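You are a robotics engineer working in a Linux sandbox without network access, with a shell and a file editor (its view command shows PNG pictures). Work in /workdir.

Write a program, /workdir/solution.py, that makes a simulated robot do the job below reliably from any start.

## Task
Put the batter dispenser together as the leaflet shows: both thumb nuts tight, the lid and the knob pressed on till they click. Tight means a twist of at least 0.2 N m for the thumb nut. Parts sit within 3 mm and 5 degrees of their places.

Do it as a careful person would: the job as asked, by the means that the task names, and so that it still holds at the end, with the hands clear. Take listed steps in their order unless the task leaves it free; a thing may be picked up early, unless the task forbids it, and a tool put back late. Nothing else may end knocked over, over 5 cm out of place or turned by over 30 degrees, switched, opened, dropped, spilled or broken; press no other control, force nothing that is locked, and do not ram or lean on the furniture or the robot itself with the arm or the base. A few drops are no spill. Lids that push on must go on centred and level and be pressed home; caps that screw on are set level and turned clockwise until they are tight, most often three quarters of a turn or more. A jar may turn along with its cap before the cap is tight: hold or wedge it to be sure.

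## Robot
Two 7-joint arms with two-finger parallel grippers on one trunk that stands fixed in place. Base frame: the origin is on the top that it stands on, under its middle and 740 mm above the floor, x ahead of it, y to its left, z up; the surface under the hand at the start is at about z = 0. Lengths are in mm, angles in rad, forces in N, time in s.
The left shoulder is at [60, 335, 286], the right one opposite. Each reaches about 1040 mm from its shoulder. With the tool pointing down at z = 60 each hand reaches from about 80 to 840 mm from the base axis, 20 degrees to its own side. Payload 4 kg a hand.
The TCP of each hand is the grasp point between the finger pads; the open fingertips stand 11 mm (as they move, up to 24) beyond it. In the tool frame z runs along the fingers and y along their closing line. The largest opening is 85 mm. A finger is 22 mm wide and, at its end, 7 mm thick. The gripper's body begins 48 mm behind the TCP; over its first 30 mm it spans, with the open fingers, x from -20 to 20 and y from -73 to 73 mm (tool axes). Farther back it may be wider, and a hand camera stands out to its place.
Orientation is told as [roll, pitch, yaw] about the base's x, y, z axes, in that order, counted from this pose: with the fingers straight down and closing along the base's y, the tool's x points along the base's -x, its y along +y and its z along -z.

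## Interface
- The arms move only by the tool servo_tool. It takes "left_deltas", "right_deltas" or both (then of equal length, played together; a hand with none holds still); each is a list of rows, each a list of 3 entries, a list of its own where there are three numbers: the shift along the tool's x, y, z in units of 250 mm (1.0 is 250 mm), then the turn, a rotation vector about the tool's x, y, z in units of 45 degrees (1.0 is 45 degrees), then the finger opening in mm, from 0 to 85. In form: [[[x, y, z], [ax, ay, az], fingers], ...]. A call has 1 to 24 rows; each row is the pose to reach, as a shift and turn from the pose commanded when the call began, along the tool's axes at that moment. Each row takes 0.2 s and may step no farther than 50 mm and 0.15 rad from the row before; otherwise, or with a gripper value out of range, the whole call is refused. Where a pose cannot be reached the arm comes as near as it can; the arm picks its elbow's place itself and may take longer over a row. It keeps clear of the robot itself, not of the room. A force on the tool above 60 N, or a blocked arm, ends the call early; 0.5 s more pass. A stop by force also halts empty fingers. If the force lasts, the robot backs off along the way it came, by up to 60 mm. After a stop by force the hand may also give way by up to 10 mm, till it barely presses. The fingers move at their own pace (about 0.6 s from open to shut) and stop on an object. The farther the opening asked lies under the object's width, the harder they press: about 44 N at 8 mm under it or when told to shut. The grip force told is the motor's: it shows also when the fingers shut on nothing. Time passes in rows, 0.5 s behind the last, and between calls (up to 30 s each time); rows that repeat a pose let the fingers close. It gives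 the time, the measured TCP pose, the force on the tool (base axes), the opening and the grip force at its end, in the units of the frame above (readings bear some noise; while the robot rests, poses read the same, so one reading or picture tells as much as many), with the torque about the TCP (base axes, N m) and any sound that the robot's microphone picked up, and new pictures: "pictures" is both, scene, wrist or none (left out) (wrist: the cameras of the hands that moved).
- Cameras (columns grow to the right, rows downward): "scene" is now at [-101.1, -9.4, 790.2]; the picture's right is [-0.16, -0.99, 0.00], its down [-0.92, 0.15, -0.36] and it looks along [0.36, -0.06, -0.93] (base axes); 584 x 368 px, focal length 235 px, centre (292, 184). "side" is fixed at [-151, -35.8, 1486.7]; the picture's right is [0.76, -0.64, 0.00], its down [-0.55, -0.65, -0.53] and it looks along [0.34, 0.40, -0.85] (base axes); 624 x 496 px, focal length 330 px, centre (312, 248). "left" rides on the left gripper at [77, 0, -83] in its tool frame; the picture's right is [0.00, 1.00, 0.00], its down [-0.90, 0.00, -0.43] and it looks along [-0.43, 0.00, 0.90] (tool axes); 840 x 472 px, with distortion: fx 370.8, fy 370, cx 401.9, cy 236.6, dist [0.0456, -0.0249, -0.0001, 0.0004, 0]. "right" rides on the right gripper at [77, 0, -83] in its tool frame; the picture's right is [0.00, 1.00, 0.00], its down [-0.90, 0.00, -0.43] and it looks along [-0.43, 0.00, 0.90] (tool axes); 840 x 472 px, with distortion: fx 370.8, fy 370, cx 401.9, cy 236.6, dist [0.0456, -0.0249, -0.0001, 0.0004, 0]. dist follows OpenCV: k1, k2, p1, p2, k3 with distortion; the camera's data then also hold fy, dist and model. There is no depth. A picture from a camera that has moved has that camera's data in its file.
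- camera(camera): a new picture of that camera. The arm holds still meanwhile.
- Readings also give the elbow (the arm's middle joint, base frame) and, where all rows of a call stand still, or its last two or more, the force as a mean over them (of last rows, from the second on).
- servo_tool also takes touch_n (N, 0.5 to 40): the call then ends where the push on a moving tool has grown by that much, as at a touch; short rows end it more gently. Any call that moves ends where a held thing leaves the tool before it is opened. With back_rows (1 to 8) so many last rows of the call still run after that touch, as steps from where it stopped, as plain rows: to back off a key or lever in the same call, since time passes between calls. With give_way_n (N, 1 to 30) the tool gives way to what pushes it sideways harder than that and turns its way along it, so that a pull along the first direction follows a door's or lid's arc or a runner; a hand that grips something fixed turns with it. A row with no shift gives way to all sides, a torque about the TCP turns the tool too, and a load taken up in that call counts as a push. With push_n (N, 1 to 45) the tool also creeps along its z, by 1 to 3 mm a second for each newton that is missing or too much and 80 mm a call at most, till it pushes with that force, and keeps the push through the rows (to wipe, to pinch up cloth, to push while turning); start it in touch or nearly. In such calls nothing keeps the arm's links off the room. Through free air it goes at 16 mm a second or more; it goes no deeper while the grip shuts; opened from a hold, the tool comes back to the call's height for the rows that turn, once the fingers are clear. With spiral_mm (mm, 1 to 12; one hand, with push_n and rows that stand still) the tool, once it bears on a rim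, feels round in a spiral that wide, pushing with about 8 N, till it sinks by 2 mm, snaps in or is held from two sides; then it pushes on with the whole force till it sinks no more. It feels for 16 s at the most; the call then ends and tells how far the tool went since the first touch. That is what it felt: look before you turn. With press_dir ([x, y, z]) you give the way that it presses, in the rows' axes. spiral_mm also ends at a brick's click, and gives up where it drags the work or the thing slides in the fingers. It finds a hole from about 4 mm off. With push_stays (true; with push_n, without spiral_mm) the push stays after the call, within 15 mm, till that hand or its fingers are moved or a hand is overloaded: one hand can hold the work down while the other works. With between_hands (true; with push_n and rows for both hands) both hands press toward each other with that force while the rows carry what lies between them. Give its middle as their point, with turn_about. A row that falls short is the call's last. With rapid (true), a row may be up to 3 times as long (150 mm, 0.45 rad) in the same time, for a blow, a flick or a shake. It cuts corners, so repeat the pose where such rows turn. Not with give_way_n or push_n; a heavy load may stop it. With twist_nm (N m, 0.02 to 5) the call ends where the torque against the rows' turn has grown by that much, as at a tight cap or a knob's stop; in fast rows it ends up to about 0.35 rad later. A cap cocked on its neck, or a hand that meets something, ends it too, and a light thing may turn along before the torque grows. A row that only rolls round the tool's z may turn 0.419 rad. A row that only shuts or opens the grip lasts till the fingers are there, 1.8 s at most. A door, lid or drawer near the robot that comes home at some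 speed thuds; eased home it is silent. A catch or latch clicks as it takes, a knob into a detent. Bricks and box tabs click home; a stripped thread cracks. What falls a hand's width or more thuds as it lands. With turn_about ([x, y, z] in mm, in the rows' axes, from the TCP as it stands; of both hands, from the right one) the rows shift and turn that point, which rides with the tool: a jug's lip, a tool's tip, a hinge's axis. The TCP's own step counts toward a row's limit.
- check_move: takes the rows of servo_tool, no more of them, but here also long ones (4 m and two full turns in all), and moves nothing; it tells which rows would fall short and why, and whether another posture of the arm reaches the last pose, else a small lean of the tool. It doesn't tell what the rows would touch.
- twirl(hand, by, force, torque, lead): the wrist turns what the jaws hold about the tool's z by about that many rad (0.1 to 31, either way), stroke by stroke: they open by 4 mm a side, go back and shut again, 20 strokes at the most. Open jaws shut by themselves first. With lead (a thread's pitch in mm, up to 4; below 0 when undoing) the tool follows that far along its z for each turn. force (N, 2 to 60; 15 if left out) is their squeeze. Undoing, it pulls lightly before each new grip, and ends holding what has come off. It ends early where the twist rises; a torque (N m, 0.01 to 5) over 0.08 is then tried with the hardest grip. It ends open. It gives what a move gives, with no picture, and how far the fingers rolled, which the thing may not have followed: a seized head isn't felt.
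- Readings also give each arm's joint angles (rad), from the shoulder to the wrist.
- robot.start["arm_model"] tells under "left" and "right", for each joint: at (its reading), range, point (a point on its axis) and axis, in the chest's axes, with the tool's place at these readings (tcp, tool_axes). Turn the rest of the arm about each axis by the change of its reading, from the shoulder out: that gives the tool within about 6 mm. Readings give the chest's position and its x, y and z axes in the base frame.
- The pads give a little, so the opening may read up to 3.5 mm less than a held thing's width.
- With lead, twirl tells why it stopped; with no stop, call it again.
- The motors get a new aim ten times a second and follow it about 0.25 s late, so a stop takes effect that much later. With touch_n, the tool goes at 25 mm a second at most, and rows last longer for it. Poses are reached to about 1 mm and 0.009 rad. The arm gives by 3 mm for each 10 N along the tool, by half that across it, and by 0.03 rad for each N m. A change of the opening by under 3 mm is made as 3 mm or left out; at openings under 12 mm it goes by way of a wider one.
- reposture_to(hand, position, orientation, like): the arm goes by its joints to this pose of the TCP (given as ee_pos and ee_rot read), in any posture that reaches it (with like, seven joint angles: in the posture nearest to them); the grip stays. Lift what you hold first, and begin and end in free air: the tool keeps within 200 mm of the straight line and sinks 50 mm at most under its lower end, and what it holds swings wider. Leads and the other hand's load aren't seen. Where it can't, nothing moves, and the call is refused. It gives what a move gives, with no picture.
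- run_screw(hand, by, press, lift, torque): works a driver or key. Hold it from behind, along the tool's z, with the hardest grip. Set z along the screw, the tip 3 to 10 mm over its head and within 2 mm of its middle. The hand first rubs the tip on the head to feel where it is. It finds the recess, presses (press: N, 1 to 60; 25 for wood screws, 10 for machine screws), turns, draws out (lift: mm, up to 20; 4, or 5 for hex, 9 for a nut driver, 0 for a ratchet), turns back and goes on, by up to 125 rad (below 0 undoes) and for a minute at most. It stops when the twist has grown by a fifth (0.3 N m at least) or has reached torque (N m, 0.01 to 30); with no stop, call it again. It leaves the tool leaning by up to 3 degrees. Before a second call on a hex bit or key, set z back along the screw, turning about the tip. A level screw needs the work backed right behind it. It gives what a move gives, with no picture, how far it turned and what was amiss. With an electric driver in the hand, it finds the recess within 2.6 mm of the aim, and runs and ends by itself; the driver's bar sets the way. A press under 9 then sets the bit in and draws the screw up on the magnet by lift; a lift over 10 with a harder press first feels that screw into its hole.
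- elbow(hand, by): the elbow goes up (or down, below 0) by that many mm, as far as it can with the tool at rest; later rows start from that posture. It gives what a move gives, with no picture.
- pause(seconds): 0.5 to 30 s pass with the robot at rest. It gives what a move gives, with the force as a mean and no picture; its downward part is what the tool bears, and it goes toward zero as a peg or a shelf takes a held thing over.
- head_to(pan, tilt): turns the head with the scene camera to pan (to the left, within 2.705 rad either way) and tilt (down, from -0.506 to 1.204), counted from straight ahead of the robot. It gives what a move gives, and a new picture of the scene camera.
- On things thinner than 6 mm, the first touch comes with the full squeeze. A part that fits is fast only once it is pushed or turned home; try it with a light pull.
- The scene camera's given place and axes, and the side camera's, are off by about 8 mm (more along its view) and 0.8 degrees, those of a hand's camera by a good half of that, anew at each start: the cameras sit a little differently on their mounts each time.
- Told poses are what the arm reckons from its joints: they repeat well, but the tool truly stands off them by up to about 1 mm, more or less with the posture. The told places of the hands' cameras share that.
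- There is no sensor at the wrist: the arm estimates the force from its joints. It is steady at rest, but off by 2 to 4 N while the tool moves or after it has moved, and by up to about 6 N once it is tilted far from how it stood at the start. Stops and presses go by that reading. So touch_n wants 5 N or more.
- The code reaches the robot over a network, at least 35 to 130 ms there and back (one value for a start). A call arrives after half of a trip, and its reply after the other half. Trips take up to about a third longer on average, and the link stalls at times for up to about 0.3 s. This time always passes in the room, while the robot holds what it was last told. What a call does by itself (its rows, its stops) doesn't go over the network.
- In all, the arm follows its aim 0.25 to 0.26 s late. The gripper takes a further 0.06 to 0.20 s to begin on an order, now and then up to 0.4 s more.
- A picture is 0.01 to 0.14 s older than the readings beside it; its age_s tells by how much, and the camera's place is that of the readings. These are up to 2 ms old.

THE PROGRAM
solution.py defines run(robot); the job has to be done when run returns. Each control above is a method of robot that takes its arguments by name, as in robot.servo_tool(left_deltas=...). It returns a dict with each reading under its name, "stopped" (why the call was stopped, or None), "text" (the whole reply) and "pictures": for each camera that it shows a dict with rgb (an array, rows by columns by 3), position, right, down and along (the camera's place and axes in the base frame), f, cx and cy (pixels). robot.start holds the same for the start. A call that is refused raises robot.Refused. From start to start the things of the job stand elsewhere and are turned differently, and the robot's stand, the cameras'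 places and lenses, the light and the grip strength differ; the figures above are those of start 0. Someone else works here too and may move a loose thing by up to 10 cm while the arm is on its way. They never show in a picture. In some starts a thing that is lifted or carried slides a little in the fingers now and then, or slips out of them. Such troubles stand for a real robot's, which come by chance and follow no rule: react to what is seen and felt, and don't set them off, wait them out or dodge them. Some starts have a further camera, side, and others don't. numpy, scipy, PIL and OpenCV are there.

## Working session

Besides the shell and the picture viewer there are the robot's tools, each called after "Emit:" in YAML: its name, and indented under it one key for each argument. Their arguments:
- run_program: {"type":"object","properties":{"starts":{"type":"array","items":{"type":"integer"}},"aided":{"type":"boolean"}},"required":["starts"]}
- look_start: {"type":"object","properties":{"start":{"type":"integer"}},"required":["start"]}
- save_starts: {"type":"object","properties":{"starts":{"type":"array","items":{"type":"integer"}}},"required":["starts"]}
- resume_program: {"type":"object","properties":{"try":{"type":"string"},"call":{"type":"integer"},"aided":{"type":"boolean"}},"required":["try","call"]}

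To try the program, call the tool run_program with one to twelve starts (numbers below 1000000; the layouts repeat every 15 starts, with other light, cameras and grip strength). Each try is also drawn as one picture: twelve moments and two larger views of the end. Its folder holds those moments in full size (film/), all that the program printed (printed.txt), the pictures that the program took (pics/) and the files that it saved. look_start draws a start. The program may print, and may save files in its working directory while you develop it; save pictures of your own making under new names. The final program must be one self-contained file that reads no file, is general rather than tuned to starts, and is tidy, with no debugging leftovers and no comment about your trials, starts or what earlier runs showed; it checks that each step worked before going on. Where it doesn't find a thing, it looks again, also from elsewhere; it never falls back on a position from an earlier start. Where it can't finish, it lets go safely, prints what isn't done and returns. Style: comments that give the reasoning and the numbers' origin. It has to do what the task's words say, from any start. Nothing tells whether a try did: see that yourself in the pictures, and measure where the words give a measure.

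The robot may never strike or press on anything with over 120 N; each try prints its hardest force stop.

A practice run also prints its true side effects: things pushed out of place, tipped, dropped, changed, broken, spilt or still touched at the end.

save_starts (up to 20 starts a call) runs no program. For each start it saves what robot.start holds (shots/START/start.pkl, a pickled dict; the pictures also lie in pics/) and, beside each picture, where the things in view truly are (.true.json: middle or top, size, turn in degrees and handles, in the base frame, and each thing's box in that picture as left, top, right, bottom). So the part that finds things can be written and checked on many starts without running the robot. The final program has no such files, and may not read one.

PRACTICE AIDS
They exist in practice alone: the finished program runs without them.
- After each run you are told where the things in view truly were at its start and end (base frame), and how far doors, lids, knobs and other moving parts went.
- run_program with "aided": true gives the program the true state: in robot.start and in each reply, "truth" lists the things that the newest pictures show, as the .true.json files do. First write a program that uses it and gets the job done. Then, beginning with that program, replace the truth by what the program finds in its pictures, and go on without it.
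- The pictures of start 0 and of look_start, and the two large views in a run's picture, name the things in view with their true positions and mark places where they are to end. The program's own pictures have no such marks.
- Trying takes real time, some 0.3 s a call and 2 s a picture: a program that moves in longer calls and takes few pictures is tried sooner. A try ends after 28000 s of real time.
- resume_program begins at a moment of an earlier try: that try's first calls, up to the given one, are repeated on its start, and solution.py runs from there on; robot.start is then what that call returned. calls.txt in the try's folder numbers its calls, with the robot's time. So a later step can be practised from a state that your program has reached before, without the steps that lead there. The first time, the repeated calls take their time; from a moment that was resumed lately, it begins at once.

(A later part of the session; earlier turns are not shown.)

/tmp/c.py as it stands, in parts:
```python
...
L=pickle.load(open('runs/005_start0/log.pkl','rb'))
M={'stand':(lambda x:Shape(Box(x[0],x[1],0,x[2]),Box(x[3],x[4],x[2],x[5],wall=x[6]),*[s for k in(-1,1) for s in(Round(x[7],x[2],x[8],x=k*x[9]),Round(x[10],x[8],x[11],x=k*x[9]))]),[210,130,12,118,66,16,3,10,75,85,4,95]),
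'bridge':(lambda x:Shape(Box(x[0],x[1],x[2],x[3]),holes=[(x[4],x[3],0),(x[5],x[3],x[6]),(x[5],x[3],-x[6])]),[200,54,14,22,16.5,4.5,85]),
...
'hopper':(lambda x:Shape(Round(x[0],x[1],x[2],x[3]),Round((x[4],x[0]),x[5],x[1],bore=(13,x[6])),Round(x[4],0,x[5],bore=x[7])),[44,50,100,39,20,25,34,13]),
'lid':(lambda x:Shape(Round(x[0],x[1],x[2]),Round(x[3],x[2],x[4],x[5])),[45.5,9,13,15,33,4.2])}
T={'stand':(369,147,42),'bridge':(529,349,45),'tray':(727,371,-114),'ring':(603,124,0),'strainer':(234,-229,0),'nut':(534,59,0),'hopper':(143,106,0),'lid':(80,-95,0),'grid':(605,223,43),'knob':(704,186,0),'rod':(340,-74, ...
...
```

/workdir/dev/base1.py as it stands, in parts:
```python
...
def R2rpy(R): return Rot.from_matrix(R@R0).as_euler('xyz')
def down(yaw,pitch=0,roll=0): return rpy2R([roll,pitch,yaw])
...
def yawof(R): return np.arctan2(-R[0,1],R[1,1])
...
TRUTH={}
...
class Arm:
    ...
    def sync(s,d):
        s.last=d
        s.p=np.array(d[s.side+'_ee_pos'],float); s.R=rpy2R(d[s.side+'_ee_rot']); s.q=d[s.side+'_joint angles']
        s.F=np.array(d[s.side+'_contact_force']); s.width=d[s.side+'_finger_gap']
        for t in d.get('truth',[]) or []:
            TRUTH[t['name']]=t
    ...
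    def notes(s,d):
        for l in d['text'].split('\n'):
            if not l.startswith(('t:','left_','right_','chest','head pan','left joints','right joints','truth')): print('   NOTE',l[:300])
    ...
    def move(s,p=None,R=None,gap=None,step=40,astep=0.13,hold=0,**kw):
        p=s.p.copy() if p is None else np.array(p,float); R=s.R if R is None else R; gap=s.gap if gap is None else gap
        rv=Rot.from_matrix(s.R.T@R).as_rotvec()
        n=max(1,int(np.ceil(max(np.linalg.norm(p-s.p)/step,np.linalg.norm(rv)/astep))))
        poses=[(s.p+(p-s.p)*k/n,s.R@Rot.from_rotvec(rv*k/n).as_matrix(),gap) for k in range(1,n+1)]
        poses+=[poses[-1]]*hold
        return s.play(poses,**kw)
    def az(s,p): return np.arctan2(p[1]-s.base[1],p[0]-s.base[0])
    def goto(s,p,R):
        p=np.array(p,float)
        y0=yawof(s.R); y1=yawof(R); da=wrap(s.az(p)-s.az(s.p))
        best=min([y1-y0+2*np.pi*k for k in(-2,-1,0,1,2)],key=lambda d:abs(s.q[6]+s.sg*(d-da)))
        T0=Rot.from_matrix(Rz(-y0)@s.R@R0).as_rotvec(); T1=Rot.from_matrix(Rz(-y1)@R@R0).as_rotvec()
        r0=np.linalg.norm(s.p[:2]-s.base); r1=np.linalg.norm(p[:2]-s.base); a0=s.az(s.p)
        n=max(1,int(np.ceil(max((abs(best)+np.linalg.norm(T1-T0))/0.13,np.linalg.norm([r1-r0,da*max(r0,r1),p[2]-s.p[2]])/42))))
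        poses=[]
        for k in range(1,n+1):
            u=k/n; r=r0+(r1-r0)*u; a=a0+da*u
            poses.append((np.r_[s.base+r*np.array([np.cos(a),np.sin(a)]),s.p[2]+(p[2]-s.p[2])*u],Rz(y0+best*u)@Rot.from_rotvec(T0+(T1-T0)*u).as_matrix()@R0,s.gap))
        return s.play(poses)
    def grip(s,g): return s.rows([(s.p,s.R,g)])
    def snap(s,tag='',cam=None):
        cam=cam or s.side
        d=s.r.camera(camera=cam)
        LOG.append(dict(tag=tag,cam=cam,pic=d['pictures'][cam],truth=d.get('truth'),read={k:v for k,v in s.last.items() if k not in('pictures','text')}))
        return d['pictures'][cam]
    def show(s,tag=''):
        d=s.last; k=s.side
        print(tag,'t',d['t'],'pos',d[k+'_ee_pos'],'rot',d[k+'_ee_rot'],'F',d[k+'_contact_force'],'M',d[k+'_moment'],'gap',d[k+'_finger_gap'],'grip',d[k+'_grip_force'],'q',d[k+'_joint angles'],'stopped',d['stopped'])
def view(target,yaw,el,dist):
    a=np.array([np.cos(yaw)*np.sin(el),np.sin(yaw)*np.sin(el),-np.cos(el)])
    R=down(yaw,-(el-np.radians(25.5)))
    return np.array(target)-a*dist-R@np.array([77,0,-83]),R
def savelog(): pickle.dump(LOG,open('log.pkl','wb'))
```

View /tmp/a.png

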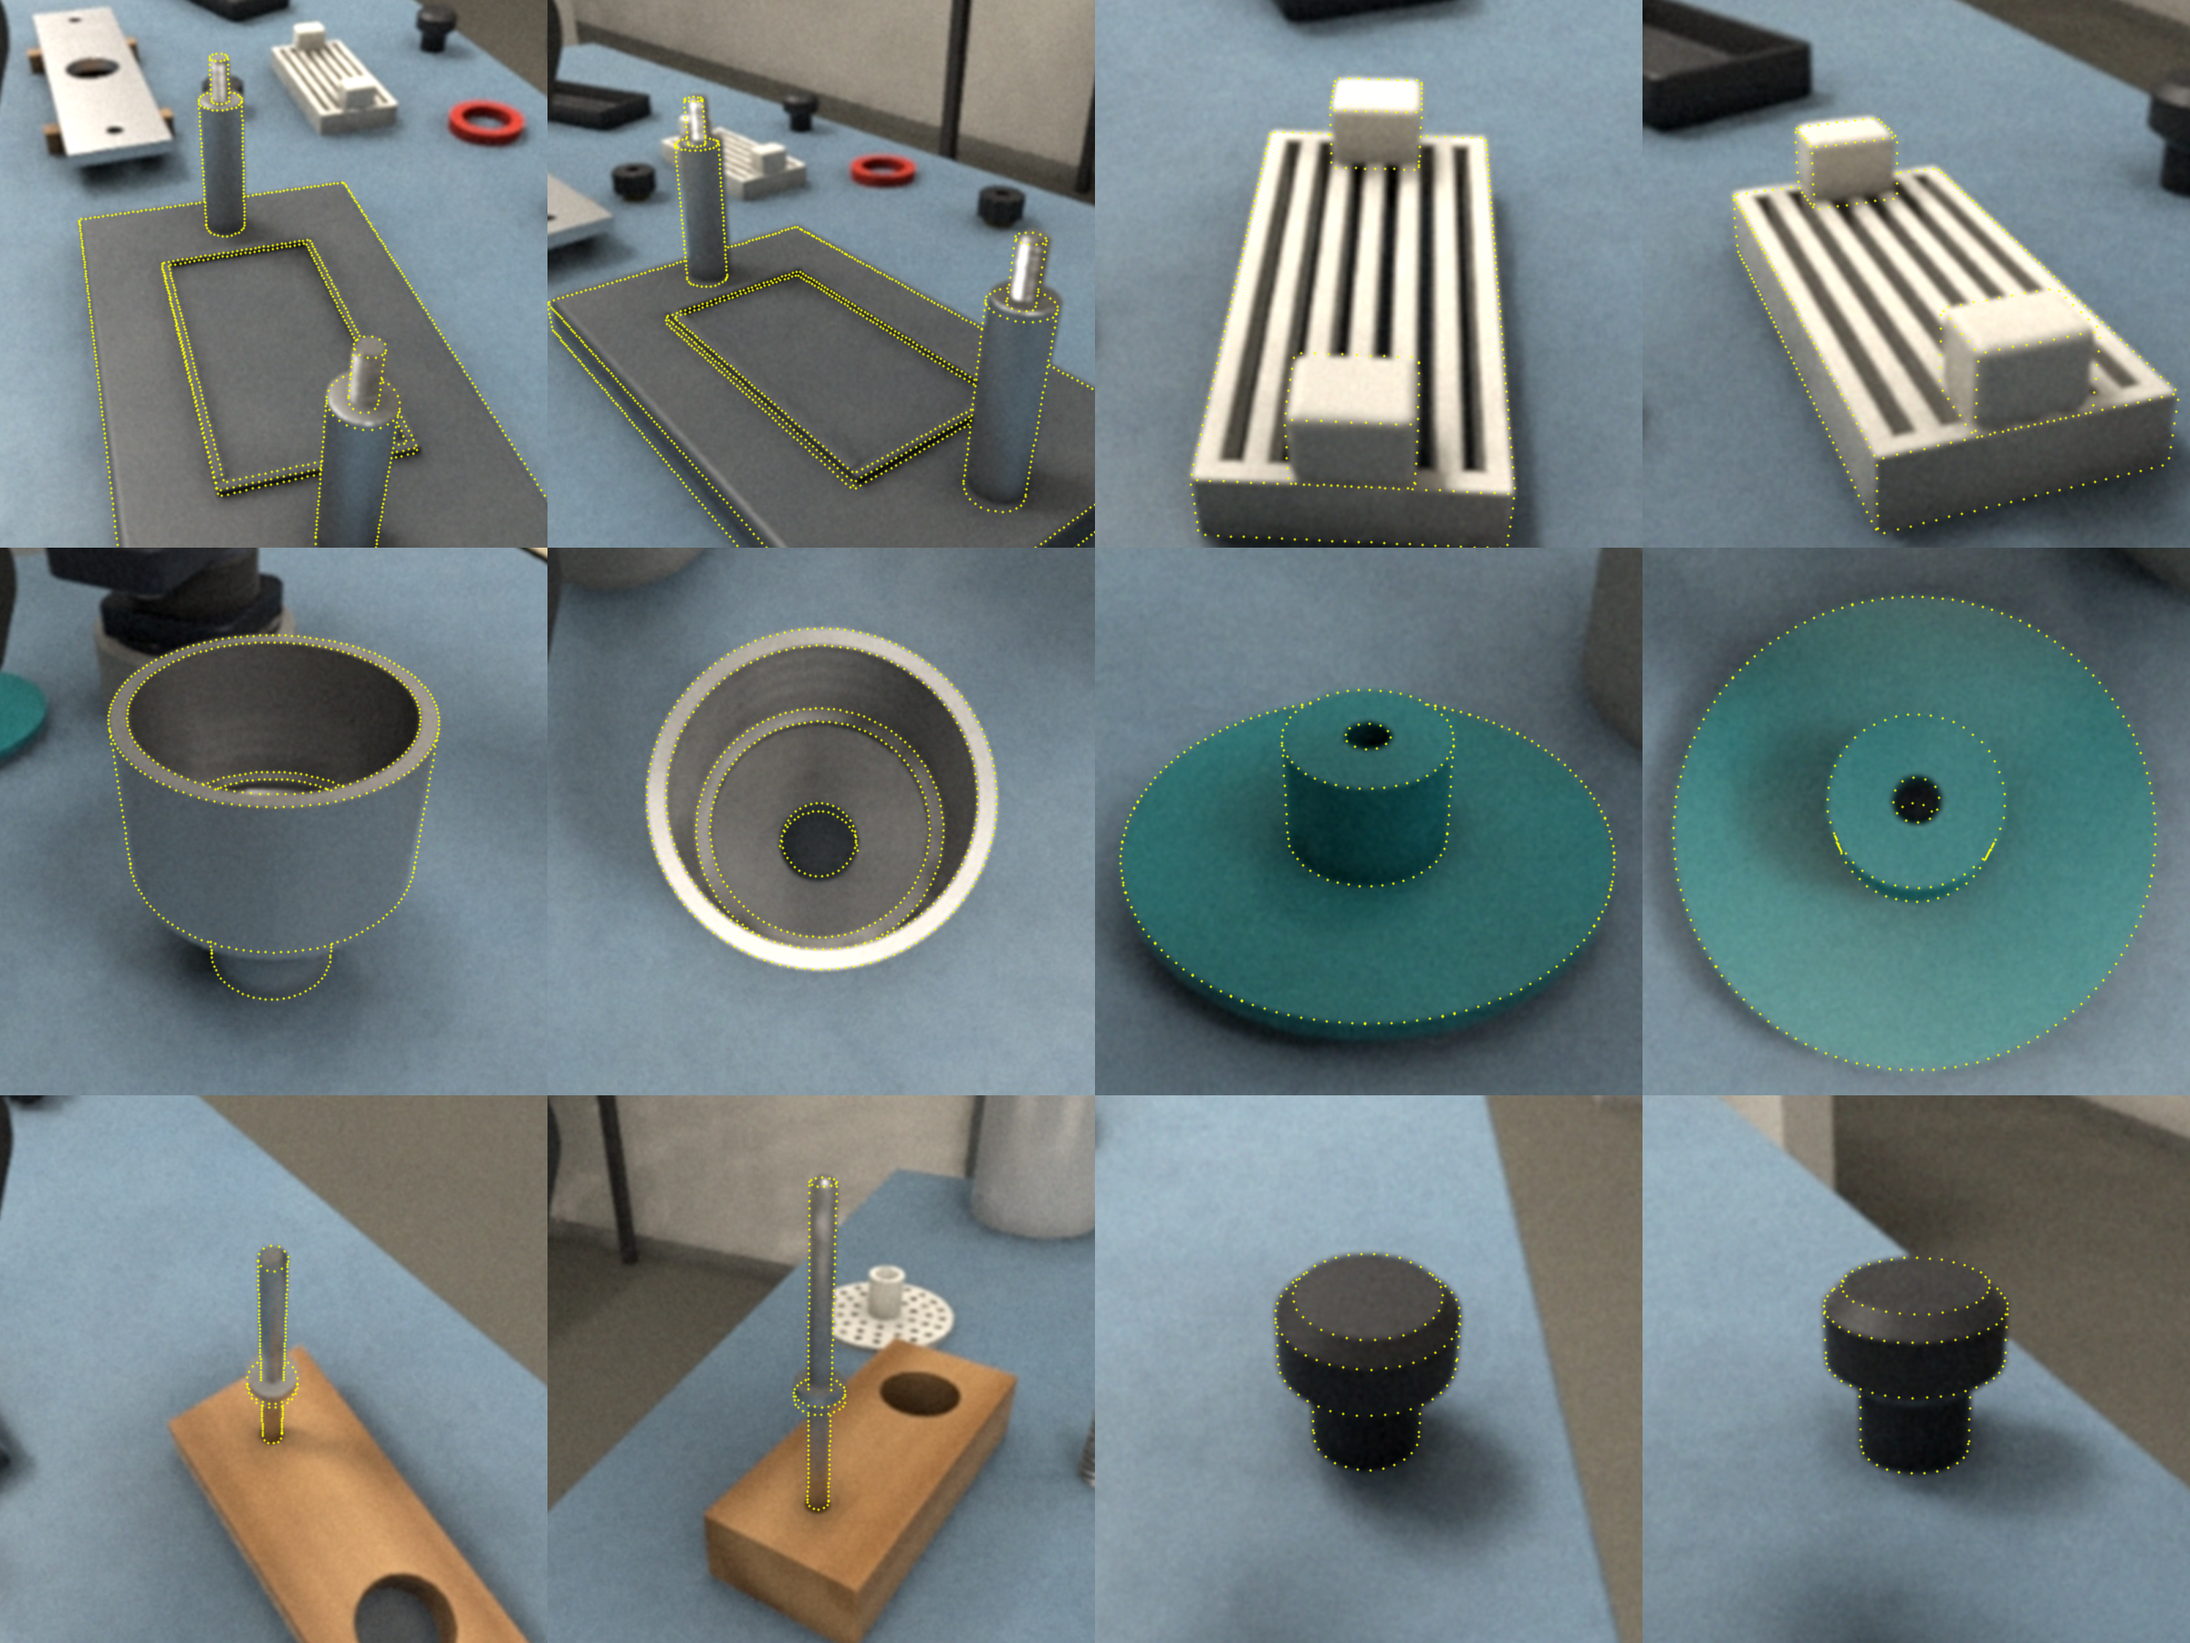

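```bash
cd /workdir; sed -i 's/\[210,130,12,118,66,16,3,10,75,85,4,95\]/[210,130,12,118,66,15,3,9,77,82,3.7,95]/; s/\[45.5,9,13,15,33,4.2\]/[45.5,7,11,15,33,4.2]/' /tmp/c.py; python3 /tmp/c.py | tail -13 | egrep '^(0|stand|lid|bridge)'
python3 - <<'E'
s=open('/workdir/dev/base1.py').read()
s=s.replace("best=min([y1-y0+2*np.pi*k for k in(-2,-1,0,1,2)],key=lambda d:abs(s.q[6]+s.sg*(d-da)))","best=((y1-s.az(p))%(2*np.pi))-((y0-s.az(s.p))%(2*np.pi))+da")
open('/workdir/dev/base1.py','w').write(s)
E
cat > dev/exp1.py <<'E'
def tip(g): return min(24,11+np.sqrt(57.05**2-(g/2-5)**2)-43)
def tr(n):
    t=TRUTH[n]; print('     truth',n,t['centre'],t['foot_top_z'],t['yaw'],t['tilt'])
def pick(A,xy,z,yaw,open_,shut,h=200):
    A.move(A.p+[0,0,max(0,h-A.p[2])]); A.gap=open_
    A.goto([xy[0],xy[1],h],down(yaw)); A.move([xy[0],xy[1],z+40],down(yaw),hold=1); A.move([xy[0],xy[1],z],down(yaw),step=15,hold=1); A.show('at')
    A.grip(shut); A.show('grip'); A.move(A.p+[0,0,45],step=15,hold=2); A.show('lifted'); A.snap('held')
def place(A,xy,z,yaw,open_,name,h=200,over=25,release=True):
    A.move(A.p+[0,0,max(0,h-A.p[2])])
    A.goto([xy[0],xy[1],h],down(yaw)); A.move([xy[0],xy[1],z+over],down(yaw),hold=1); A.move([xy[0],xy[1],z+over],down(yaw),hold=2); A.show('over'); A.snap('over '+name); tr(name)
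    A.move([xy[0],xy[1],z-4],down(yaw),step=3,touch_n=7); A.show('down %.1f'%z); 
    if release:
        A.grip(open_); A.move(A.p+[0,0,50],step=15); A.snap('after '+name); tr(name)
def run(robot):
    L=Arm(robot,'left'); Rr=Arm(robot,'right'); rad=np.radians
    Rr.goto([200,-750,330],down(-1.4))
    L.move([520,400,300]);
    c=np.array([369,147.]); a=rad(42); u=np.array([np.cos(a),np.sin(a)])
    pick(L,(727,371),5+tip(58),rad(-114),75,0); place(L,c,5+tip(58)+12,a-np.pi,68,'drip tray')
    v=np.array([np.cos(rad(43)),np.sin(rad(43))])
    pick(L,np.array([605,223])+v*43,15+24,rad(43-180),35,0); place(L,c+u*43,39+14,a-np.pi,30,'drip grid')
    pick(L,(529,349),10+tip(54),rad(45-180),72,0); place(L,c,10+tip(54)-14+77,a-np.pi,66,'bridge plate')
    for xy,k in(((555,273),1),((534,59),-1)):
        pick(L,xy,5+24,a-np.pi if k<0 else a+np.pi/2,40,0); place(L,c+u*82*k,29+85+6,a+np.pi/2,36,'thumb nut',release=False)
        for i in range(4):
            d=robot.twirl(hand='left',by=12.0,force=15,torque=0.3,lead=1.25); L.sync(d); L.notes(d); L.show('twirl'); L.gap=L.width; L.snap('tw'); print([t for t in d.get('truth',[]) if 'nut' in t['name']])
            if d['stopped'] or 'tight' in d['text']: break
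        L.grip(40); L.move(L.p+[0,0,60]); L.snap('nut')
    savelog()
E
cat dev/base1.py dev/exp1.py > solution.py
```

```text
0.3894610772340175 [ 2.19 -2.48  2.  ] [-0.41  0.12 -0.13]
stand [ 0.76 -0.19] [208.36 127.87  15.33 118.39  66.24  15.79   2.3    8.84  77.4   82.41   3.47  94.52]
bridge [0.62 0.56] [199.99  53.88  14.05  21.92  16.03   4.18  82.08]
lid [-0.   -0.08] [45.54  7.22 11.01 14.98 32.88  3.93]
```

Emit:
run_program:
  starts: [0]
  aided: true

```text
start 0: the program ran to its end; ended at 288 s after 93 calls; force stops 0; side effects: none; picture: runs/006_start0/film.png
truly, at the start (base frame, mm): dispenser stand middle [369.0, 147.0, 48.0], turned 42.0 degrees; drip tray middle [727.0, 371.0, 9.0], turned -114.0 degrees; drip grid middle [605.0, 223.0, 14.0], turned 43.0 degrees; bridge plate middle [529.0, 349.0, 18.0], turned 45.0 degrees; nozzle middle [230.0, 303.0, 30.0], turned 110.0 degrees; seal ring middle [603.0, 124.0, 4.0], turned -65.0 degrees; hopper middle [143.0, 106.0, 50.0], turned -136.0 degrees; strainer middle [234.0, -229.0, 14.0], turned 128.0 degrees; valve rod middle [340.0, -74.0, 72.0], turned 35.0 degrees; thumb nut middle [555.0, 273.0, 9.0], turned 77.0 degrees; thumb nut middle [534.0, 59.0, 9.0], turned 36.0 degrees; hopper lid middle [80.0, -95.0, 17.0], turned 161.0 degrees; lift knob middle [704.0, 186.0, 14.0], turned 11.0 degrees; leaflet middle [442.0, 547.0, 133.0], turned 44.0 degrees; drying block middle [303.0, -100.0, 15.0], turned 35.0 degrees; wooden rest middle [529.0, 349.0, 7.0], turned 45.0 degrees
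truly, at the end (base frame, mm): dispenser stand middle [369.0, 147.0, 48.0], turned 42.0 degrees; drip tray middle [369.0, 147.0, 25.0], turned -138.0 degrees; drip grid middle [368.0, 147.0, 34.0], turned 41.0 degrees; bridge plate middle [369.0, 147.0, 82.0], turned 42.0 degrees; nozzle middle [230.0, 303.0, 30.0], turned 110.0 degrees; seal ring middle [603.0, 124.0, 4.0], turned -65.0 degrees; hopper middle [143.0, 106.0, 50.0], turned -136.0 degrees; strainer middle [234.0, -229.0, 14.0], turned 128.0 degrees; valve rod middle [340.0, -74.0, 72.0], turned 35.0 degrees; spring middle [212.0, -76.0, 16.0], turned -22.0 degrees; thumb nut middle [430.0, 201.0, 95.0], turned 54.0 degrees; thumb nut middle [534.0, 59.0, 9.0], turned 36.0 degrees; hopper lid middle [80.0, -95.0, 17.0], turned 161.0 degrees; lift knob middle [704.0, 186.0, 14.0], turned 11.0 degrees; wooden rest middle [530.0, 349.0, 7.0], turned 45.0 degrees; drying block middle [303.0, -100.0, 15.0], turned 35.0 degrees
 [0.4, 0.0, 1.8] M [-0.06, 0.05, 0.13] gap 40.0 grip 0.0 q [-0.223, 1.426, -2.093, 1.681, 1.351, 2.051, 3.058] stopped None
grip t 277.6 pos [466.8, 158.1, 196.9] rot [0.005, -0.016, -1.466] F [0.5, -0.1, 1.8] M [-0.05, 0.05, 0.15] gap 0.0 grip 34.2 q [-0.223, 1.426, -2.093, 1.681, 1.351, 2.051, 3.058] stopped None
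   NOTE left hand out of reach, approached as far as the arm can: row 2 (row 2: joint 6, 7 at its end (1 is at the shoulder); short by 8.0 mm and 0.0 rad)
lifted t 278.6 pos [464.9, 157.6, 218.6] rot [0.005, -0.016, -1.466] F [-1.6, -0.5, 0.6] M [0.08, -0.29, -0.09] gap 0.0 grip 33.9 q [-0.218, 1.382, -2.107, 1.648, 1.318, 2.063, 3.061] stopped None
   NOTE left hand out of reach, approached as far as the arm can: row 1 (row 1: joint 6, 7 at its end (1 is at the shoulder); short by 8.0 mm and 0.122 rad)
   NOTE left hand out of reach, approached as far as the arm can: row 1 (row 1: joint 6, 7 at its end (1 is at the shoulder); short by 7.0 mm and 0.122 rad)
   NOTE left hand out of reach, approached as far as the arm can: row 1 (row 1: joint 6, 7 at its end (1 is at the shoulder); short by 6.0 mm and 0.122 rad)
over t 281.9 pos [458.8, 155.5, 217.3] rot [0.014, -0.017, -1.492] F [-2.1, -0.1, 1.6] M [0.17, -0.36, 0.18] gap 0.0 grip 34.4 q [-0.216, 1.382, -2.108, 1.676, 1.312, 2.056, 3.058] stopped None
     truth thumb nut [534.0, 59.0, 9.0] [0.0, 18.0] 36.0 0
   NOTE left hand out of reach, approached as far as the arm can: row 2 (row 2: joint 6, 7 at its end (1 is at the shoulder); short by 2.0 mm and 0.052 rad)
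down 120.0 t 283.1 pos [456.0, 154.6, 216.0] rot [0.023, -0.019, -1.504] F [-0.3, -0.1, 0.1] M [0.17, -0.04, 0.07] gap 0.0 grip 34.4 q [-0.216, 1.382, -2.108, 1.693, 1.312, 2.051, 3.056] stopped None
   NOTE fingers rolled: 0.0
   NOTE strokes: 0
   NOTE stopped: the jaws are shut, and hold nothing
twirl t 285.2 pos [455.9, 154.5, 215.8] rot [0.023, -0.019, -1.504] F [-0.3, 0.0, 0.4] M [0.15, -0.04, 0.07] gap 0.0 grip 34.2 q [-0.216, 1.382, -2.108, 1.693, 1.312, 2.051, 3.056] stopped the jaws are shut, and hold nothing
[{'name': 'thumb nut', 'centre': [430.0, 201.0, 95.0], 'size': [26.0, 26.0, 18.0], 'yaw': 54.0, 'tilt': 0, 'foot_top_z': [86.0, 104.0]}, {'name': 'thumb nut', 'centre': [534.0, 59.0, 9.0], 'size': [26.0, 26.0, 18.0], 'yaw': 36.0, 'tilt': 0, 'foot_top_z': [0.0, 18.0]}]
   NOTE left hand out of reach, approached as far as the arm can: row 1 (row 1: joint 6, 7 at its end (1 is at the shoulder); short by 11.0 mm and 0.0 rad)
```

```bash
cd /workdir; sed 's/ q \[.*\] stopped/ st/; s/ rot \[[^]]*\]//' runs/006_start0/printed.txt | cut -c 1-330
```

```text
at t 14.7 pos [726.3, 371.5, 25.0] F [1.1, 0.6, 2.0] M [-0.07, 0.15, 0.14] gap 75.2 grip 0.1 st None
grip t 16.4 pos [726.7, 371.5, 25.1] F [-0.6, 0.2, 1.9] M [-0.02, -0.08, 0.16] gap 58.1 grip 43.5 st None
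lifted t 18.1 pos [727.0, 371.3, 70.0] F [0.9, -0.1, -1.5] M [-0.01, 0.12, 0.08] gap 58.1 grip 43.5 st None
over t 25.8 pos [369.4, 146.7, 61.4] F [-0.6, 1.2, -0.7] M [-0.2, -0.15, 0.1] gap 58.1 grip 43.5 st None
     truth drip tray [369.0, 147.0, 46.0] [37.0, 55.0] -138.0 0
   NOTE stopped in row 10 (left hand): the force on the tool changed by as much as was asked; the commanded pose now lies on the row's line, as far along as the tool got
down 36.8 t 28.5 pos [369.6, 147.0, 40.7] F [-1.0, -0.9, 1.5] M [0.07, -0.17, 0.16] gap 58.1 grip 44.1 st stopped in row 10 (left hand): the force on the tool changed by as much as was asked; the commanded pose now lies on the row's line, as far along as the tool got
     truth drip tray [369.0, 147.0, 25.0] [16.0, 34.0] -138.0 0
at t 37.3 pos [636.9, 251.9, 39.2] F [1.3, 0.6, 0.7] M [-0.1, 0.17, 0.26] gap 34.8 grip 0.0 st None
grip t 38.5 pos [637.0, 251.8, 39.6] F [1.1, 0.1, 1.6] M [-0.04, 0.09, 0.19] gap 18.7 grip 43.5 st None
lifted t 40.1 pos [637.7, 251.9, 84.2] F [0.2, -1.6, 1.6] M [0.17, 0.02, 0.06] gap 18.7 grip 44.1 st None
over t 46.3 pos [401.5, 176.1, 78.1] F [-1.2, 0.5, 2.5] M [-0.11, -0.37, 0.18] gap 18.7 grip 43.4 st None
     truth drip grid [369.0, 148.0, 53.0] [38.0, 67.0] 41.0 0
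   NOTE stopped in row 10 (left hand): the force on the tool changed by as much as was asked; the commanded pose now lies on the row's line, as far along as the tool got
down 53.0 t 48.9 pos [401.4, 175.5, 59.3] F [-1.7, -1.1, 1.7] M [0.11, -0.36, 0.23] gap 18.7 grip 43.6 st stopped in row 10 (left hand): the force on the tool changed by as much as was asked; the commanded pose now lies on the row's line, as far along as the tool got
     truth drip grid [368.0, 147.0, 34.0] [20.0, 48.0] 41.0 0
at t 57.9 pos [529.6, 349.1, 30.5] F [0.0, 0.5, 1.0] M [-0.16, -0.09, 0.16] gap 72.8 grip 0.0 st None
grip t 59.4 pos [529.3, 349.2, 30.4] F [-0.3, 0.0, 0.7] M [-0.05, -0.15, 0.14] gap 53.9 grip 43.6 st None
lifted t 61.2 pos [528.8, 348.8, 75.5] F [0.4, 0.7, -2.4] M [-0.06, 0.14, 0.1] gap 53.9 grip 43.6 st None
over t 67.4 pos [369.5, 147.0, 118.3] F [0.1, -0.6, -0.2] M [0.05, -0.03, 0.15] gap 53.9 grip 43.4 st None
     truth bridge plate [369.0, 147.0, 106.0] [102.0, 110.0] 42.0 0
   NOTE stopped in row 10 (left hand): the force on the tool changed by as much as was asked; the commanded pose now lies on the row's line, as far along as the tool got
down 93.6 t 70.3 pos [368.7, 146.0, 94.7] F [0.0, 0.4, -0.7] M [-0.17, -0.16, -0.12] gap 53.9 grip 43.0 st stopped in row 10 (left hand): the force on the tool changed by as much as was asked; the commanded pose now lies on the row's line, as far along as the tool got
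     truth bridge plate [369.0, 147.0, 82.0] [78.0, 86.0] 42.0 0
at t 80.5 pos [555.0, 273.2, 29.3] F [-1.4, -0.5, 0.0] M [0.02, -0.21, 0.31] gap 40.0 grip 0.0 st None
grip t 81.7 pos [554.9, 273.2, 29.2] F [-1.4, -0.5, 0.0] M [0.0, -0.22, 0.31] gap 25.5 grip 43.5 st None
lifted t 83.3 pos [555.4, 272.7, 74.3] F [0.7, 1.1, 0.4] M [-0.1, 0.07, 0.05] gap 25.5 grip 43.9 st None
over t 88.9 pos [430.6, 201.6, 144.7] F [-1.0, -0.1, 1.4] M [-0.03, -0.18, 0.09] gap 25.5 grip 44.3 st None
     truth thumb nut [534.0, 59.0, 9.0] [0.0, 18.0] 36.0 0
   NOTE stopped in row 10 (left hand): the force on the tool changed by as much as was asked; the commanded pose now lies on the row's line, as far along as the tool got
down 120.0 t 91.7 pos [430.3, 201.9, 122.5] F [-0.4, 1.2, 3.2] M [-0.15, -0.11, 0.28] gap 25.3 grip 44.3 st stopped in row 10 (left hand): the force on the tool changed by as much as was asked; the commanded pose now lies on the row's line, as far along as the tool got
   NOTE fingers rolled: 12.008
   NOTE strokes: 5
twirl t 140.0 pos [431.6, 201.4, 119.7] F [-1.4, 2.7, 1.7] M [-0.31, -0.3, 0.04] gap 38.1 grip 0.1 st None
[{'name': 'thumb nut', 'centre': [430.0, 201.0, 100.0], 'size': [26.0, 26.0, 18.0], 'yaw': 98.0, 'tilt': 0, 'foot_top_z': [91.0, 109.0]}, {'name': 'thumb nut', 'centre': [534.0, 59.0, 9.0], 'size': [26.0, 26.0, 18.0], 'yaw': 36.0, 'tilt': 0, 'foot_top_z': [0.0, 18.0]}]
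   NOTE fingers rolled: 12.008
   NOTE strokes: 5
twirl t 197.6 pos [430.8, 201.6, 117.6] F [-2.3, -1.1, 1.7] M [0.08, -0.27, 0.13] gap 36.1 grip 0.0 st None
[{'name': 'thumb nut', 'centre': [430.0, 201.0, 98.0], 'size': [26.0, 26.0, 18.0], 'yaw': 129.0, 'tilt': 0, 'foot_top_z': [89.0, 107.0]}, {'name': 'thumb nut', 'centre': [534.0, 59.0, 9.0], 'size': [26.0, 26.0, 18.0], 'yaw': 36.0, 'tilt': 0, 'foot_top_z': [0.0, 18.0]}]
   NOTE fingers rolled: 12.008
   NOTE strokes: 5
twirl t 255.4 pos [430.4, 201.9, 114.9] F [-2.2, 1.5, 0.9] M [-0.18, -0.43, 0.14] gap 36.1 grip 0.1 st None
[{'name': 'thumb nut', 'centre': [430.0, 201.0, 95.0], 'size': [26.0, 26.0, 18.0], 'yaw': 161.0, 'tilt': 0, 'foot_top_z': [86.0, 104.0]}, {'name': 'thumb nut', 'centre': [534.0, 59.0, 9.0], 'size': [26.0, 26.0, 18.0], 'yaw': 36.0, 'tilt': 0, 'foot_top_z': [0.0, 18.0]}]
   NOTE fingers rolled: 1.257
   NOTE strokes: 3
   NOTE stopped: the twist at the wrist rose to the torque asked for
twirl t 269.9 pos [430.4, 202.1, 114.4] F [-1.4, 1.2, 2.3] M [-0.18, -0.15, 0.05] gap 36.1 grip 0.0 st the twist at the wrist rose to the torque asked for
[{'name': 'thumb nut', 'centre': [430.0, 201.0, 95.0], 'size': [26.0, 26.0, 18.0], 'yaw': 54.0, 'tilt': 0, 'foot_top_z': [86.0, 104.0]}, {'name': 'thumb nut', 'centre': [534.0, 59.0, 9.0], 'size': [26.0, 26.0, 18.0], 'yaw': 36.0, 'tilt': 0, 'foot_top_z': [0.0, 18.0]}]
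   NOTE left hand out of reach, approached as far as the arm can: row 4 (row 4: joint 6, 7 at its end (1 is at the shoulder); short by 7.0 mm and 0.052 rad)
   NOTE left hand out of reach, approached as far as the arm can: row 1 (row 1: joint 6, 7 at its end (1 is at the shoulder); short by 21.0 mm and 0.122 rad)
   NOTE left hand out of reach, approached as far as the arm can: row 1 (row 1: joint 6, 7 at its end (1 is at the shoulder); short by 13.0 mm and 0.07 rad)
at t 276.4 pos [466.7, 158.1, 197.0] F [0.4, 0.0, 1.8] M [-0.06, 0.05, 0.13] gap 40.0 grip 0.0 st None
grip t 277.6 pos [466.8, 158.1, 196.9] F [0.5, -0.1, 1.8] M [-0.05, 0.05, 0.15] gap 0.0 grip 34.2 st None
   NOTE left hand out of reach, approached as far as the arm can: row 2 (row 2: joint 6, 7 at its end (1 is at the shoulder); short by 8.0 mm and 0.0 rad)
lifted t 278.6 pos [464.9, 157.6, 218.6] F [-1.6, -0.5, 0.6] M [0.08, -0.29, -0.09] gap 0.0 grip 33.9 st None
   NOTE left hand out of reach, approached as far as the arm can: row 1 (row 1: joint 6, 7 at its end (1 is at the shoulder); short by 8.0 mm and 0.122 rad)
   NOTE left hand out of reach, approached as far as the arm can: row 1 (row 1: joint 6, 7 at its end (1 is at the shoulder); short by 7.0 mm and 0.122 rad)
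   NOTE left hand out of reach, approached as far as the arm can: row 1 (row 1: joint 6, 7 at its end (1 is at the shoulder); short by 6.0 mm and 0.122 rad)
over t 281.9 pos [458.8, 155.5, 217.3] F [-2.1, -0.1, 1.6] M [0.17, -0.36, 0.18] gap 0.0 grip 34.4 st None
     truth thumb nut [534.0, 59.0, 9.0] [0.0, 18.0] 36.0 0
   NOTE left hand out of reach, approached as far as the arm can: row 2 (row 2: joint 6, 7 at its end (1 is at the shoulder); short by 2.0 mm and 0.052 rad)
down 120.0 t 283.1 pos [456.0, 154.6, 216.0] F [-0.3, -0.1, 0.1] M [0.17, -0.04, 0.07] gap 0.0 grip 34.4 st None
   NOTE fingers rolled: 0.0
   NOTE strokes: 0
   NOTE stopped: the jaws are shut, and hold nothing
twirl t 285.2 pos [455.9, 154.5, 215.8] F [-0.3, 0.0, 0.4] M [0.15, -0.04, 0.07] gap 0.0 grip 34.2 st the jaws are shut, and hold nothing
[{'name': 'thumb nut', 'centre': [430.0, 201.0, 95.0], 'size': [26.0, 26.0, 18.0], 'yaw': 54.0, 'tilt': 0, 'foot_top_z': [86.0, 104.0]}, {'name': 'thumb nut', 'centre': [534.0, 59.0, 9.0], 'size': [26.0, 26.0, 18.0], 'yaw': 36.0, 'tilt': 0, 'foot_top_z': [0.0, 18.0]}]
   NOTE left hand out of reach, approached as far as the arm can: row 1 (row 1: joint 6, 7 at its end (1 is at the shoulder); short by 11.0 mm and 0.0 rad)
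```

```bash
cd /workdir; grep twirl runs/006_start0/calls.txt; cat >> dev/base1.py <<'E'
def planar(A,p,R):
    v=np.array(p)-R[:,2]*309.5-np.r_[A.base,285.8]; r=np.hypot(v[0],v[1]); d=np.hypot(r,v[2]); az=np.arctan2(v[1],v[0])
    q4=np.arccos(np.clip((d*d-420.8**2-314.3**2)/(2*420.8*314.3),-1,1)); q2=np.arctan2(r,v[2])-np.arctan2(314.3*np.sin(q4),420.8+314.3*np.cos(q4))
    return [A.sg*az,q2,0,q4,0,np.pi-q2-q4,A.sg*((yawof(R)-az)%(2*np.pi)-np.pi)]
def jump(A,p,R):
    q=planar(A,p,R); t=A.last['t']
    try:
        d=A.r.reposture_to(hand=A.side,position=list(map(float,p)),orientation=list(map(float,R2rpy(R))),like=list(map(float,q)))
        A.sync(d); A.notes(d); print('   jump %.1f s'%(d['t']-t),'err',A.p-p,np.array(A.q)-q)
    except A.r.Refused as e: print('REFUSED',e)
E
python3 - <<'E'
s=open('/workdir/dev/exp1.py').read()
s=s[:s.index('def run')].replace('A.goto([xy[0],xy[1],h],down(yaw))','jump(A,[xy[0],xy[1],h],down(yaw))').replace("print('     truth',n,","print('     truth',n,").replace("A.snap('held')","A.snap('held')")
s+='''
def run(robot):
    L=Arm(robot,'left'); Rr=Arm(robot,'right'); rad=np.radians
    c=np.array([369,147.]); a=rad(42); u=np.array([np.cos(a),np.sin(a)])
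    L.grip(40); L.move(L.p+[0,0,60])
    pick(L,(534,59),5+24,2.8,40,0); place(L,c-u*82,29+85+6,2.6,36,'thumb nut',release=False)
    for i in range(4):
        d=robot.twirl(hand='left',by=31.0,force=15,torque=0.3,lead=1.25); L.sync(d); L.notes(d); L.show('twirl'); L.gap=L.width; print([t for t in d.get('truth',[]) if 'nut' in t['name']])
        if d['stopped']: break
    L.grip(40); L.move(L.p+[0,0,80]); L.snap('nut')
    jump(L,[600,350,250],down(3.0))
    jump(Rr,[230,200,250],down(-1.8))
    for yaw,el in ((-1.8,25),(-.3,5),(2.6,25),(1.8,55)):
        p,R=view([230,303,30],yaw,rad(el),190); jump(Rr,p+[0,0,60],R); Rr.move(p,R,hold=2); Rr.snap('nozzle'); Rr.move(p+[0,0,60])
    pick(Rr,(230,303),42+24,-1.8,45,0,h=220); place(Rr,c,66+86-28,-1.8,40,'nozzle',h=220)
    jump(Rr,[200,-500,300],down(-3.0))
    pick(L,(603,124),1.5+tip(42),a+np.pi/2,56,40); L.grip(0); L.show('hard'); L.snap('held'); place(L,c,24.3+94,a+np.pi/2,52,'seal ring',over=40)
    savelog()
'''
open('/workdir/dev/exp2.py','w').write(s)
E
cat dev/base1.py dev/exp2.py > solution.py
```

```text
65 140.0 s twirl
67 197.6 s twirl
69 255.4 s twirl
71 269.9 s twirl
89 285.2 s twirl
```

Emit:
resume_program:
  try: "runs/006_start0"
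  call: 72
  aided: true

```text
start 0: the program ran to its end; ended at 585 s after 74 calls; force stops 0; side effects: none; picture: runs/007_start0/film.png
truly, at the start (base frame, mm): dispenser stand middle [369.0, 147.0, 48.0], turned 42.0 degrees; drip tray middle [727.0, 371.0, 9.0], turned -114.0 degrees; drip grid middle [605.0, 223.0, 14.0], turned 43.0 degrees; bridge plate middle [529.0, 349.0, 18.0], turned 45.0 degrees; nozzle middle [230.0, 303.0, 30.0], turned 110.0 degrees; seal ring middle [603.0, 124.0, 4.0], turned -65.0 degrees; hopper middle [143.0, 106.0, 50.0], turned -136.0 degrees; strainer middle [234.0, -229.0, 14.0], turned 128.0 degrees; valve rod middle [340.0, -74.0, 72.0], turned 35.0 degrees; thumb nut middle [555.0, 273.0, 9.0], turned 77.0 degrees; thumb nut middle [534.0, 59.0, 9.0], turned 36.0 degrees; hopper lid middle [80.0, -95.0, 17.0], turned 161.0 degrees; lift knob middle [704.0, 186.0, 14.0], turned 11.0 degrees; leaflet middle [442.0, 547.0, 133.0], turned 44.0 degrees; drying block middle [303.0, -100.0, 15.0], turned 35.0 degrees; wooden rest middle [529.0, 349.0, 7.0], turned 45.0 degrees
truly, at the end (base frame, mm): dispenser stand middle [369.0, 147.0, 48.0], turned 42.0 degrees; drip tray middle [369.0, 147.0, 25.0], turned -138.0 degrees; drip grid middle [368.0, 147.0, 34.0], turned 41.0 degrees; bridge plate middle [369.0, 147.0, 82.0], turned 42.0 degrees; nozzle middle [369.0, 145.0, 90.0], turned 110.0 degrees; seal ring middle [562.0, 90.0, 4.0], turned -49.0 degrees; hopper middle [143.0, 106.0, 50.0], turned -136.0 degrees; strainer middle [234.0, -229.0, 14.0], turned 128.0 degrees; valve rod middle [340.0, -74.0, 72.0], turned 35.0 degrees; spring middle [212.0, -76.0, 16.0], turned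 -22.0 degrees; thumb nut middle [430.0, 201.0, 95.0], turned 55.0 degrees; thumb nut middle [308.0, 92.0, 95.0], turned 8.0 degrees; hopper lid middle [80.0, -95.0, 17.0], turned 161.0 degrees; lift knob middle [704.0, 186.0, 14.0], turned 11.0 degrees; drying block middle [303.0, -100.0, 15.0], turned 35.0 degrees; wooden rest middle [530.0, 349.0, 7.0], turned 45.0 degrees
.028, 1.274, 0.021, 1.121, 0.333] stopped None
     truth nozzle [369.0, 147.0, 113.0] [83.0, 143.0] 110.0 0
   NOTE stopped in row 10 (right hand): the force on the tool changed by as much as was asked; the commanded pose now lies on the row's line, as far along as the tool got
down 124.0 t 555.4 pos [369.7, 147.1, 126.6] rot [0.0, 0.002, -1.799] F [-0.5, 2.2, 0.6] M [-0.23, -0.24, -0.11] gap 27.9 grip 44.0 q [0.976, 0.771, -0.03, 1.304, 0.024, 1.065, 0.333] stopped stopped in row 10 (right hand): the force on the tool changed by as much as was asked; the commanded pose now lies on the row's line, as far along as the tool got
     truth nozzle [369.0, 146.0, 90.0] [60.0, 120.0] 111.0 0
   jump 5.7 s err [0.5 0.4 0. ] [ 0.02 -0.    0.02  0.    0.   -0.    0.  ]
   jump 2.0 s err [-0.1 -0.5  0. ] [-0.01  0.   -0.02 -0.    0.02  0.   -0.01]
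at t 569.3 pos [603.4, 123.7, 23.7] rot [0.0, -0.002, 2.305] F [-0.2, 0.3, 2.5] M [-0.1, -0.11, 0.16] gap 56.1 grip 0.1 q [0.346, 0.941, -0.028, 1.323, 0.028, 0.88, 0.456] stopped None
grip t 570.3 pos [603.4, 123.7, 25.1] rot [0.0, 0.0, 2.305] F [0.0, 0.3, 2.5] M [-0.12, -0.11, 0.07] gap 40.5 grip 1.6 q [0.346, 0.939, -0.028, 1.323, 0.028, 0.881, 0.456] stopped None
lifted t 571.9 pos [603.3, 124.1, 69.6] rot [0.0, 0.0, 2.305] F [1.0, -0.1, 1.9] M [0.06, -0.01, 0.06] gap 40.5 grip 0.7 q [0.344, 0.873, -0.031, 1.3, 0.03, 0.97, 0.456] stopped None
hard t 573.4 pos [603.4, 124.2, 69.7] rot [0.0, 0.0, 2.305] F [0.7, -0.1, 1.7] M [0.07, -0.05, 0.05] gap 0.0 grip 33.7 q [0.344, 0.873, -0.031, 1.3, 0.03, 0.97, 0.456] stopped None
   jump 2.8 s err [-0.1 -0.2 -0.2] [-0.04 -0.   -0.04  0.    0.01 -0.01 -0.01]
over t 580.2 pos [368.5, 146.6, 158.5] rot [-0.002, -0.007, 2.304] F [-0.6, 1.5, 1.8] M [-0.22, -0.15, 0.18] gap 0.0 grip 32.9 q [0.506, 0.325, -0.038, 2.009, 0.023, 0.815, 0.279] stopped None
     truth seal ring [562.0, 90.0, 4.0] [0.0, 8.0] -49.0 180
   NOTE stopped in row 7 (left hand): the force on the tool changed by as much as was asked; the commanded pose now lies on the row's line, as far along as the tool got
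down 118.3 t 582.4 pos [368.6, 146.8, 144.2] rot [-0.002, -0.007, 2.304] F [-0.2, 0.1, 2.2] M [0.0, -0.12, 0.19] gap 0.0 grip 33.3 q [0.506, 0.351, -0.038, 2.03, 0.024, 0.768, 0.278] stopped stopped in row 7 (left hand): the force on the tool changed by as much as was asked; the commanded pose now lies on the row's line, as far along as the tool got
     truth seal ring [562.0, 90.0, 4.0] [0.0, 8.0] -49.0 180
```

```bash
cd /workdir; cat > dev/pr.sh <<'E'
sed 's/ q \[.*\] stopped.*//; s/ rot \[[^]]*\]//; s/; the commanded pose now.*//' $1/printed.txt | cut -c 1-250
E
sh dev/pr.sh runs/007*
```

```text
   jump 9.7 s err [-0.3 -0.4  0. ] [-0.01  0.   -0.02 -0.    0.01  0.   -0.  ]
at t 285.6 pos [534.1, 59.0, 29.5] F [-0.6, -1.0, 1.3] M [0.09, -0.21, 0.27] gap 40.0 grip 0.0
grip t 286.7 pos [534.2, 58.9, 29.6] F [-0.5, -1.1, 1.1] M [0.08, -0.2, 0.23] gap 25.5 grip 43.8
lifted t 288.3 pos [534.3, 59.5, 74.2] F [0.9, 0.7, 0.0] M [-0.09, -0.03, 0.05] gap 25.5 grip 44.0
   jump 2.6 s err [0.04 0.37 0.1 ] [-0.05 -0.   -0.05 -0.    0.01 -0.   -0.02]
over t 294.8 pos [308.3, 91.6, 145.7] F [-1.0, 2.5, 0.8] M [-0.34, -0.21, 0.08] gap 25.5 grip 43.7
     truth thumb nut [309.0, 91.0, 125.0] [116.0, 134.0] 25.0 0
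   NOTE stopped in row 9 (left hand): the force on the tool changed by as much as was asked
down 120.0 t 297.4 pos [308.3, 92.2, 122.7] F [-1.9, 0.7, 1.9] M [-0.1, -0.37, 0.19] gap 25.3 grip 44.2
   NOTE fingers rolled: 16.755
   NOTE strokes: 6
twirl t 360.9 pos [308.1, 92.1, 118.6] F [-0.4, -0.1, 2.2] M [0.07, -0.12, 0.19] gap 38.1 grip 0.0
[{'name': 'thumb nut', 'centre': [430.0, 201.0, 95.0], 'size': [26.0, 26.0, 18.0], 'yaw': 54.0, 'tilt': 0, 'foot_top_z': [86.0, 104.0]}, {'name': 'thumb nut', 'centre': [308.0, 92.0, 99.0], 'size': [26.0, 26.0, 18.0], 'yaw': 156.0, 'tilt': 0, 'foot_t
   NOTE fingers rolled: 12.566
   NOTE strokes: 5
twirl t 420.4 pos [308.3, 92.7, 116.7] F [-0.2, -0.5, 0.5] M [0.05, -0.16, 0.13] gap 36.1 grip 0.0
[{'name': 'thumb nut', 'centre': [430.0, 201.0, 95.0], 'size': [26.0, 26.0, 18.0], 'yaw': 54.0, 'tilt': 0, 'foot_top_z': [86.0, 104.0]}, {'name': 'thumb nut', 'centre': [308.0, 92.0, 97.0], 'size': [26.0, 26.0, 18.0], 'yaw': 157.0, 'tilt': 0, 'foot_t
   NOTE fingers rolled: 8.988
   NOTE strokes: 5
   NOTE stopped: the twist at the wrist rose to the torque asked for
twirl t 474.8 pos [308.3, 92.3, 115.3] F [-0.3, 1.8, 0.8] M [-0.26, -0.13, 0.06] gap 36.1 grip 0.0
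[{'name': 'thumb nut', 'centre': [430.0, 201.0, 95.0], 'size': [26.0, 26.0, 18.0], 'yaw': 55.0, 'tilt': 0, 'foot_top_z': [86.0, 104.0]}, {'name': 'thumb nut', 'centre': [308.0, 92.0, 95.0], 'size': [26.0, 26.0, 18.0], 'yaw': 8.0, 'tilt': 0, 'foot_top
   jump 6.3 s err [-0.3  0.3  0.1] [-0.01 -0.   -0.02 -0.    0.01  0.   -0.01]
   jump 222.8 s err [-0.6 -0.2 -0.5] [ 0.01  0.    0.02  0.   -0.01 -0.    0.01]
REFUSED it found no way there; nothing moved
   NOTE right hand out of reach, approached as far as the arm can: row 4 (row 4: the arm would meet the other arm; short by 23.0 mm and 0.0 rad)
   NOTE right hand out of reach, approached as far as the arm can: row 1 (row 1: the arm would meet the other arm; short by 39.0 mm and 0.0 rad)
   jump 7.1 s err [-0.01 -0.17 -0.37] [-0.07  0.01 -0.21 -0.   -0.18  0.05 -0.03]
REFUSED it found no way there; nothing moved
   NOTE right hand out of reach, approached as far as the arm can: row 15 (row 15: joint 7 at its end (1 is at the shoulder); short by 3.0 mm and 0.14 rad)
   NOTE right hand out of reach, approached as far as the arm can: row 1 (row 1: the arm would meet the other arm; short by 34.0 mm and 0.0 rad)
   jump 15.9 s err [-0.05 -0.2   0.24] [-0.16  0.02 -0.24 -0.   -0.36 -0.38  0.28]
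REFUSED it found no way there; nothing moved
   NOTE right hand out of reach, approached as far as the arm can: row 19 (row 19: the arm would meet the other arm; short by 5.0 mm and 0.122 rad)
at t 541.8 pos [229.4, 302.0, 66.0] F [0.3, 0.9, 1.4] M [-0.12, -0.06, -0.15] gap 45.1 grip 0.1
grip t 543.3 pos [229.6, 302.0, 66.2] F [-0.1, 0.5, 1.5] M [-0.03, -0.2, -0.23] gap 27.9 grip 43.5
   NOTE right hand out of reach, approached as far as the arm can: row 2 (row 2: the arm would meet the other arm; short by 18.0 mm and 0.0 rad)
lifted t 544.3 pos [229.6, 302.6, 78.4] F [1.7, 1.1, 0.7] M [-0.14, 0.1, -0.01] gap 27.9 grip 43.7
   NOTE right hand out of reach, approached as far as the arm can: row 1 (row 1: the arm would meet the other arm; short by 35.0 mm and 0.0 rad)
   jump 4.9 s err [-0.1  0.1  0.3] [-0.01  0.   -0.02 -0.    0.02  0.   -0.01]
over t 552.5 pos [368.8, 147.7, 149.1] F [1.4, 1.4, -0.2] M [-0.16, 0.07, -0.14] gap 27.9 grip 43.4
     truth nozzle [369.0, 147.0, 113.0] [83.0, 143.0] 110.0 0
   NOTE stopped in row 10 (right hand): the force on the tool changed by as much as was asked
down 124.0 t 555.4 pos [369.7, 147.1, 126.6] F [-0.5, 2.2, 0.6] M [-0.23, -0.24, -0.11] gap 27.9 grip 44.0
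     truth nozzle [369.0, 146.0, 90.0] [60.0, 120.0] 111.0 0
   jump 5.7 s err [0.5 0.4 0. ] [ 0.02 -0.    0.02  0.    0.   -0.    0.  ]
   jump 2.0 s err [-0.1 -0.5  0. ] [-0.01  0.   -0.02 -0.    0.02  0.   -0.01]
at t 569.3 pos [603.4, 123.7, 23.7] F [-0.2, 0.3, 2.5] M [-0.1, -0.11, 0.16] gap 56.1 grip 0.1
grip t 570.3 pos [603.4, 123.7, 25.1] F [0.0, 0.3, 2.5] M [-0.12, -0.11, 0.07] gap 40.5 grip 1.6
lifted t 571.9 pos [603.3, 124.1, 69.6] F [1.0, -0.1, 1.9] M [0.06, -0.01, 0.06] gap 40.5 grip 0.7
hard t 573.4 pos [603.4, 124.2, 69.7] F [0.7, -0.1, 1.7] M [0.07, -0.05, 0.05] gap 0.0 grip 33.7
   jump 2.8 s err [-0.1 -0.2 -0.2] [-0.04 -0.   -0.04  0.    0.01 -0.01 -0.01]
over t 580.2 pos [368.5, 146.6, 158.5] F [-0.6, 1.5, 1.8] M [-0.22, -0.15, 0.18] gap 0.0 grip 32.9
     truth seal ring [562.0, 90.0, 4.0] [0.0, 8.0] -49.0 180
   NOTE stopped in row 7 (left hand): the force on the tool changed by as much as was asked
down 118.3 t 582.4 pos [368.6, 146.8, 144.2] F [-0.2, 0.1, 2.2] M [0.0, -0.12, 0.19] gap 0.0 grip 33.3
     truth seal ring [562.0, 90.0, 4.0] [0.0, 8.0] -49.0 180
```

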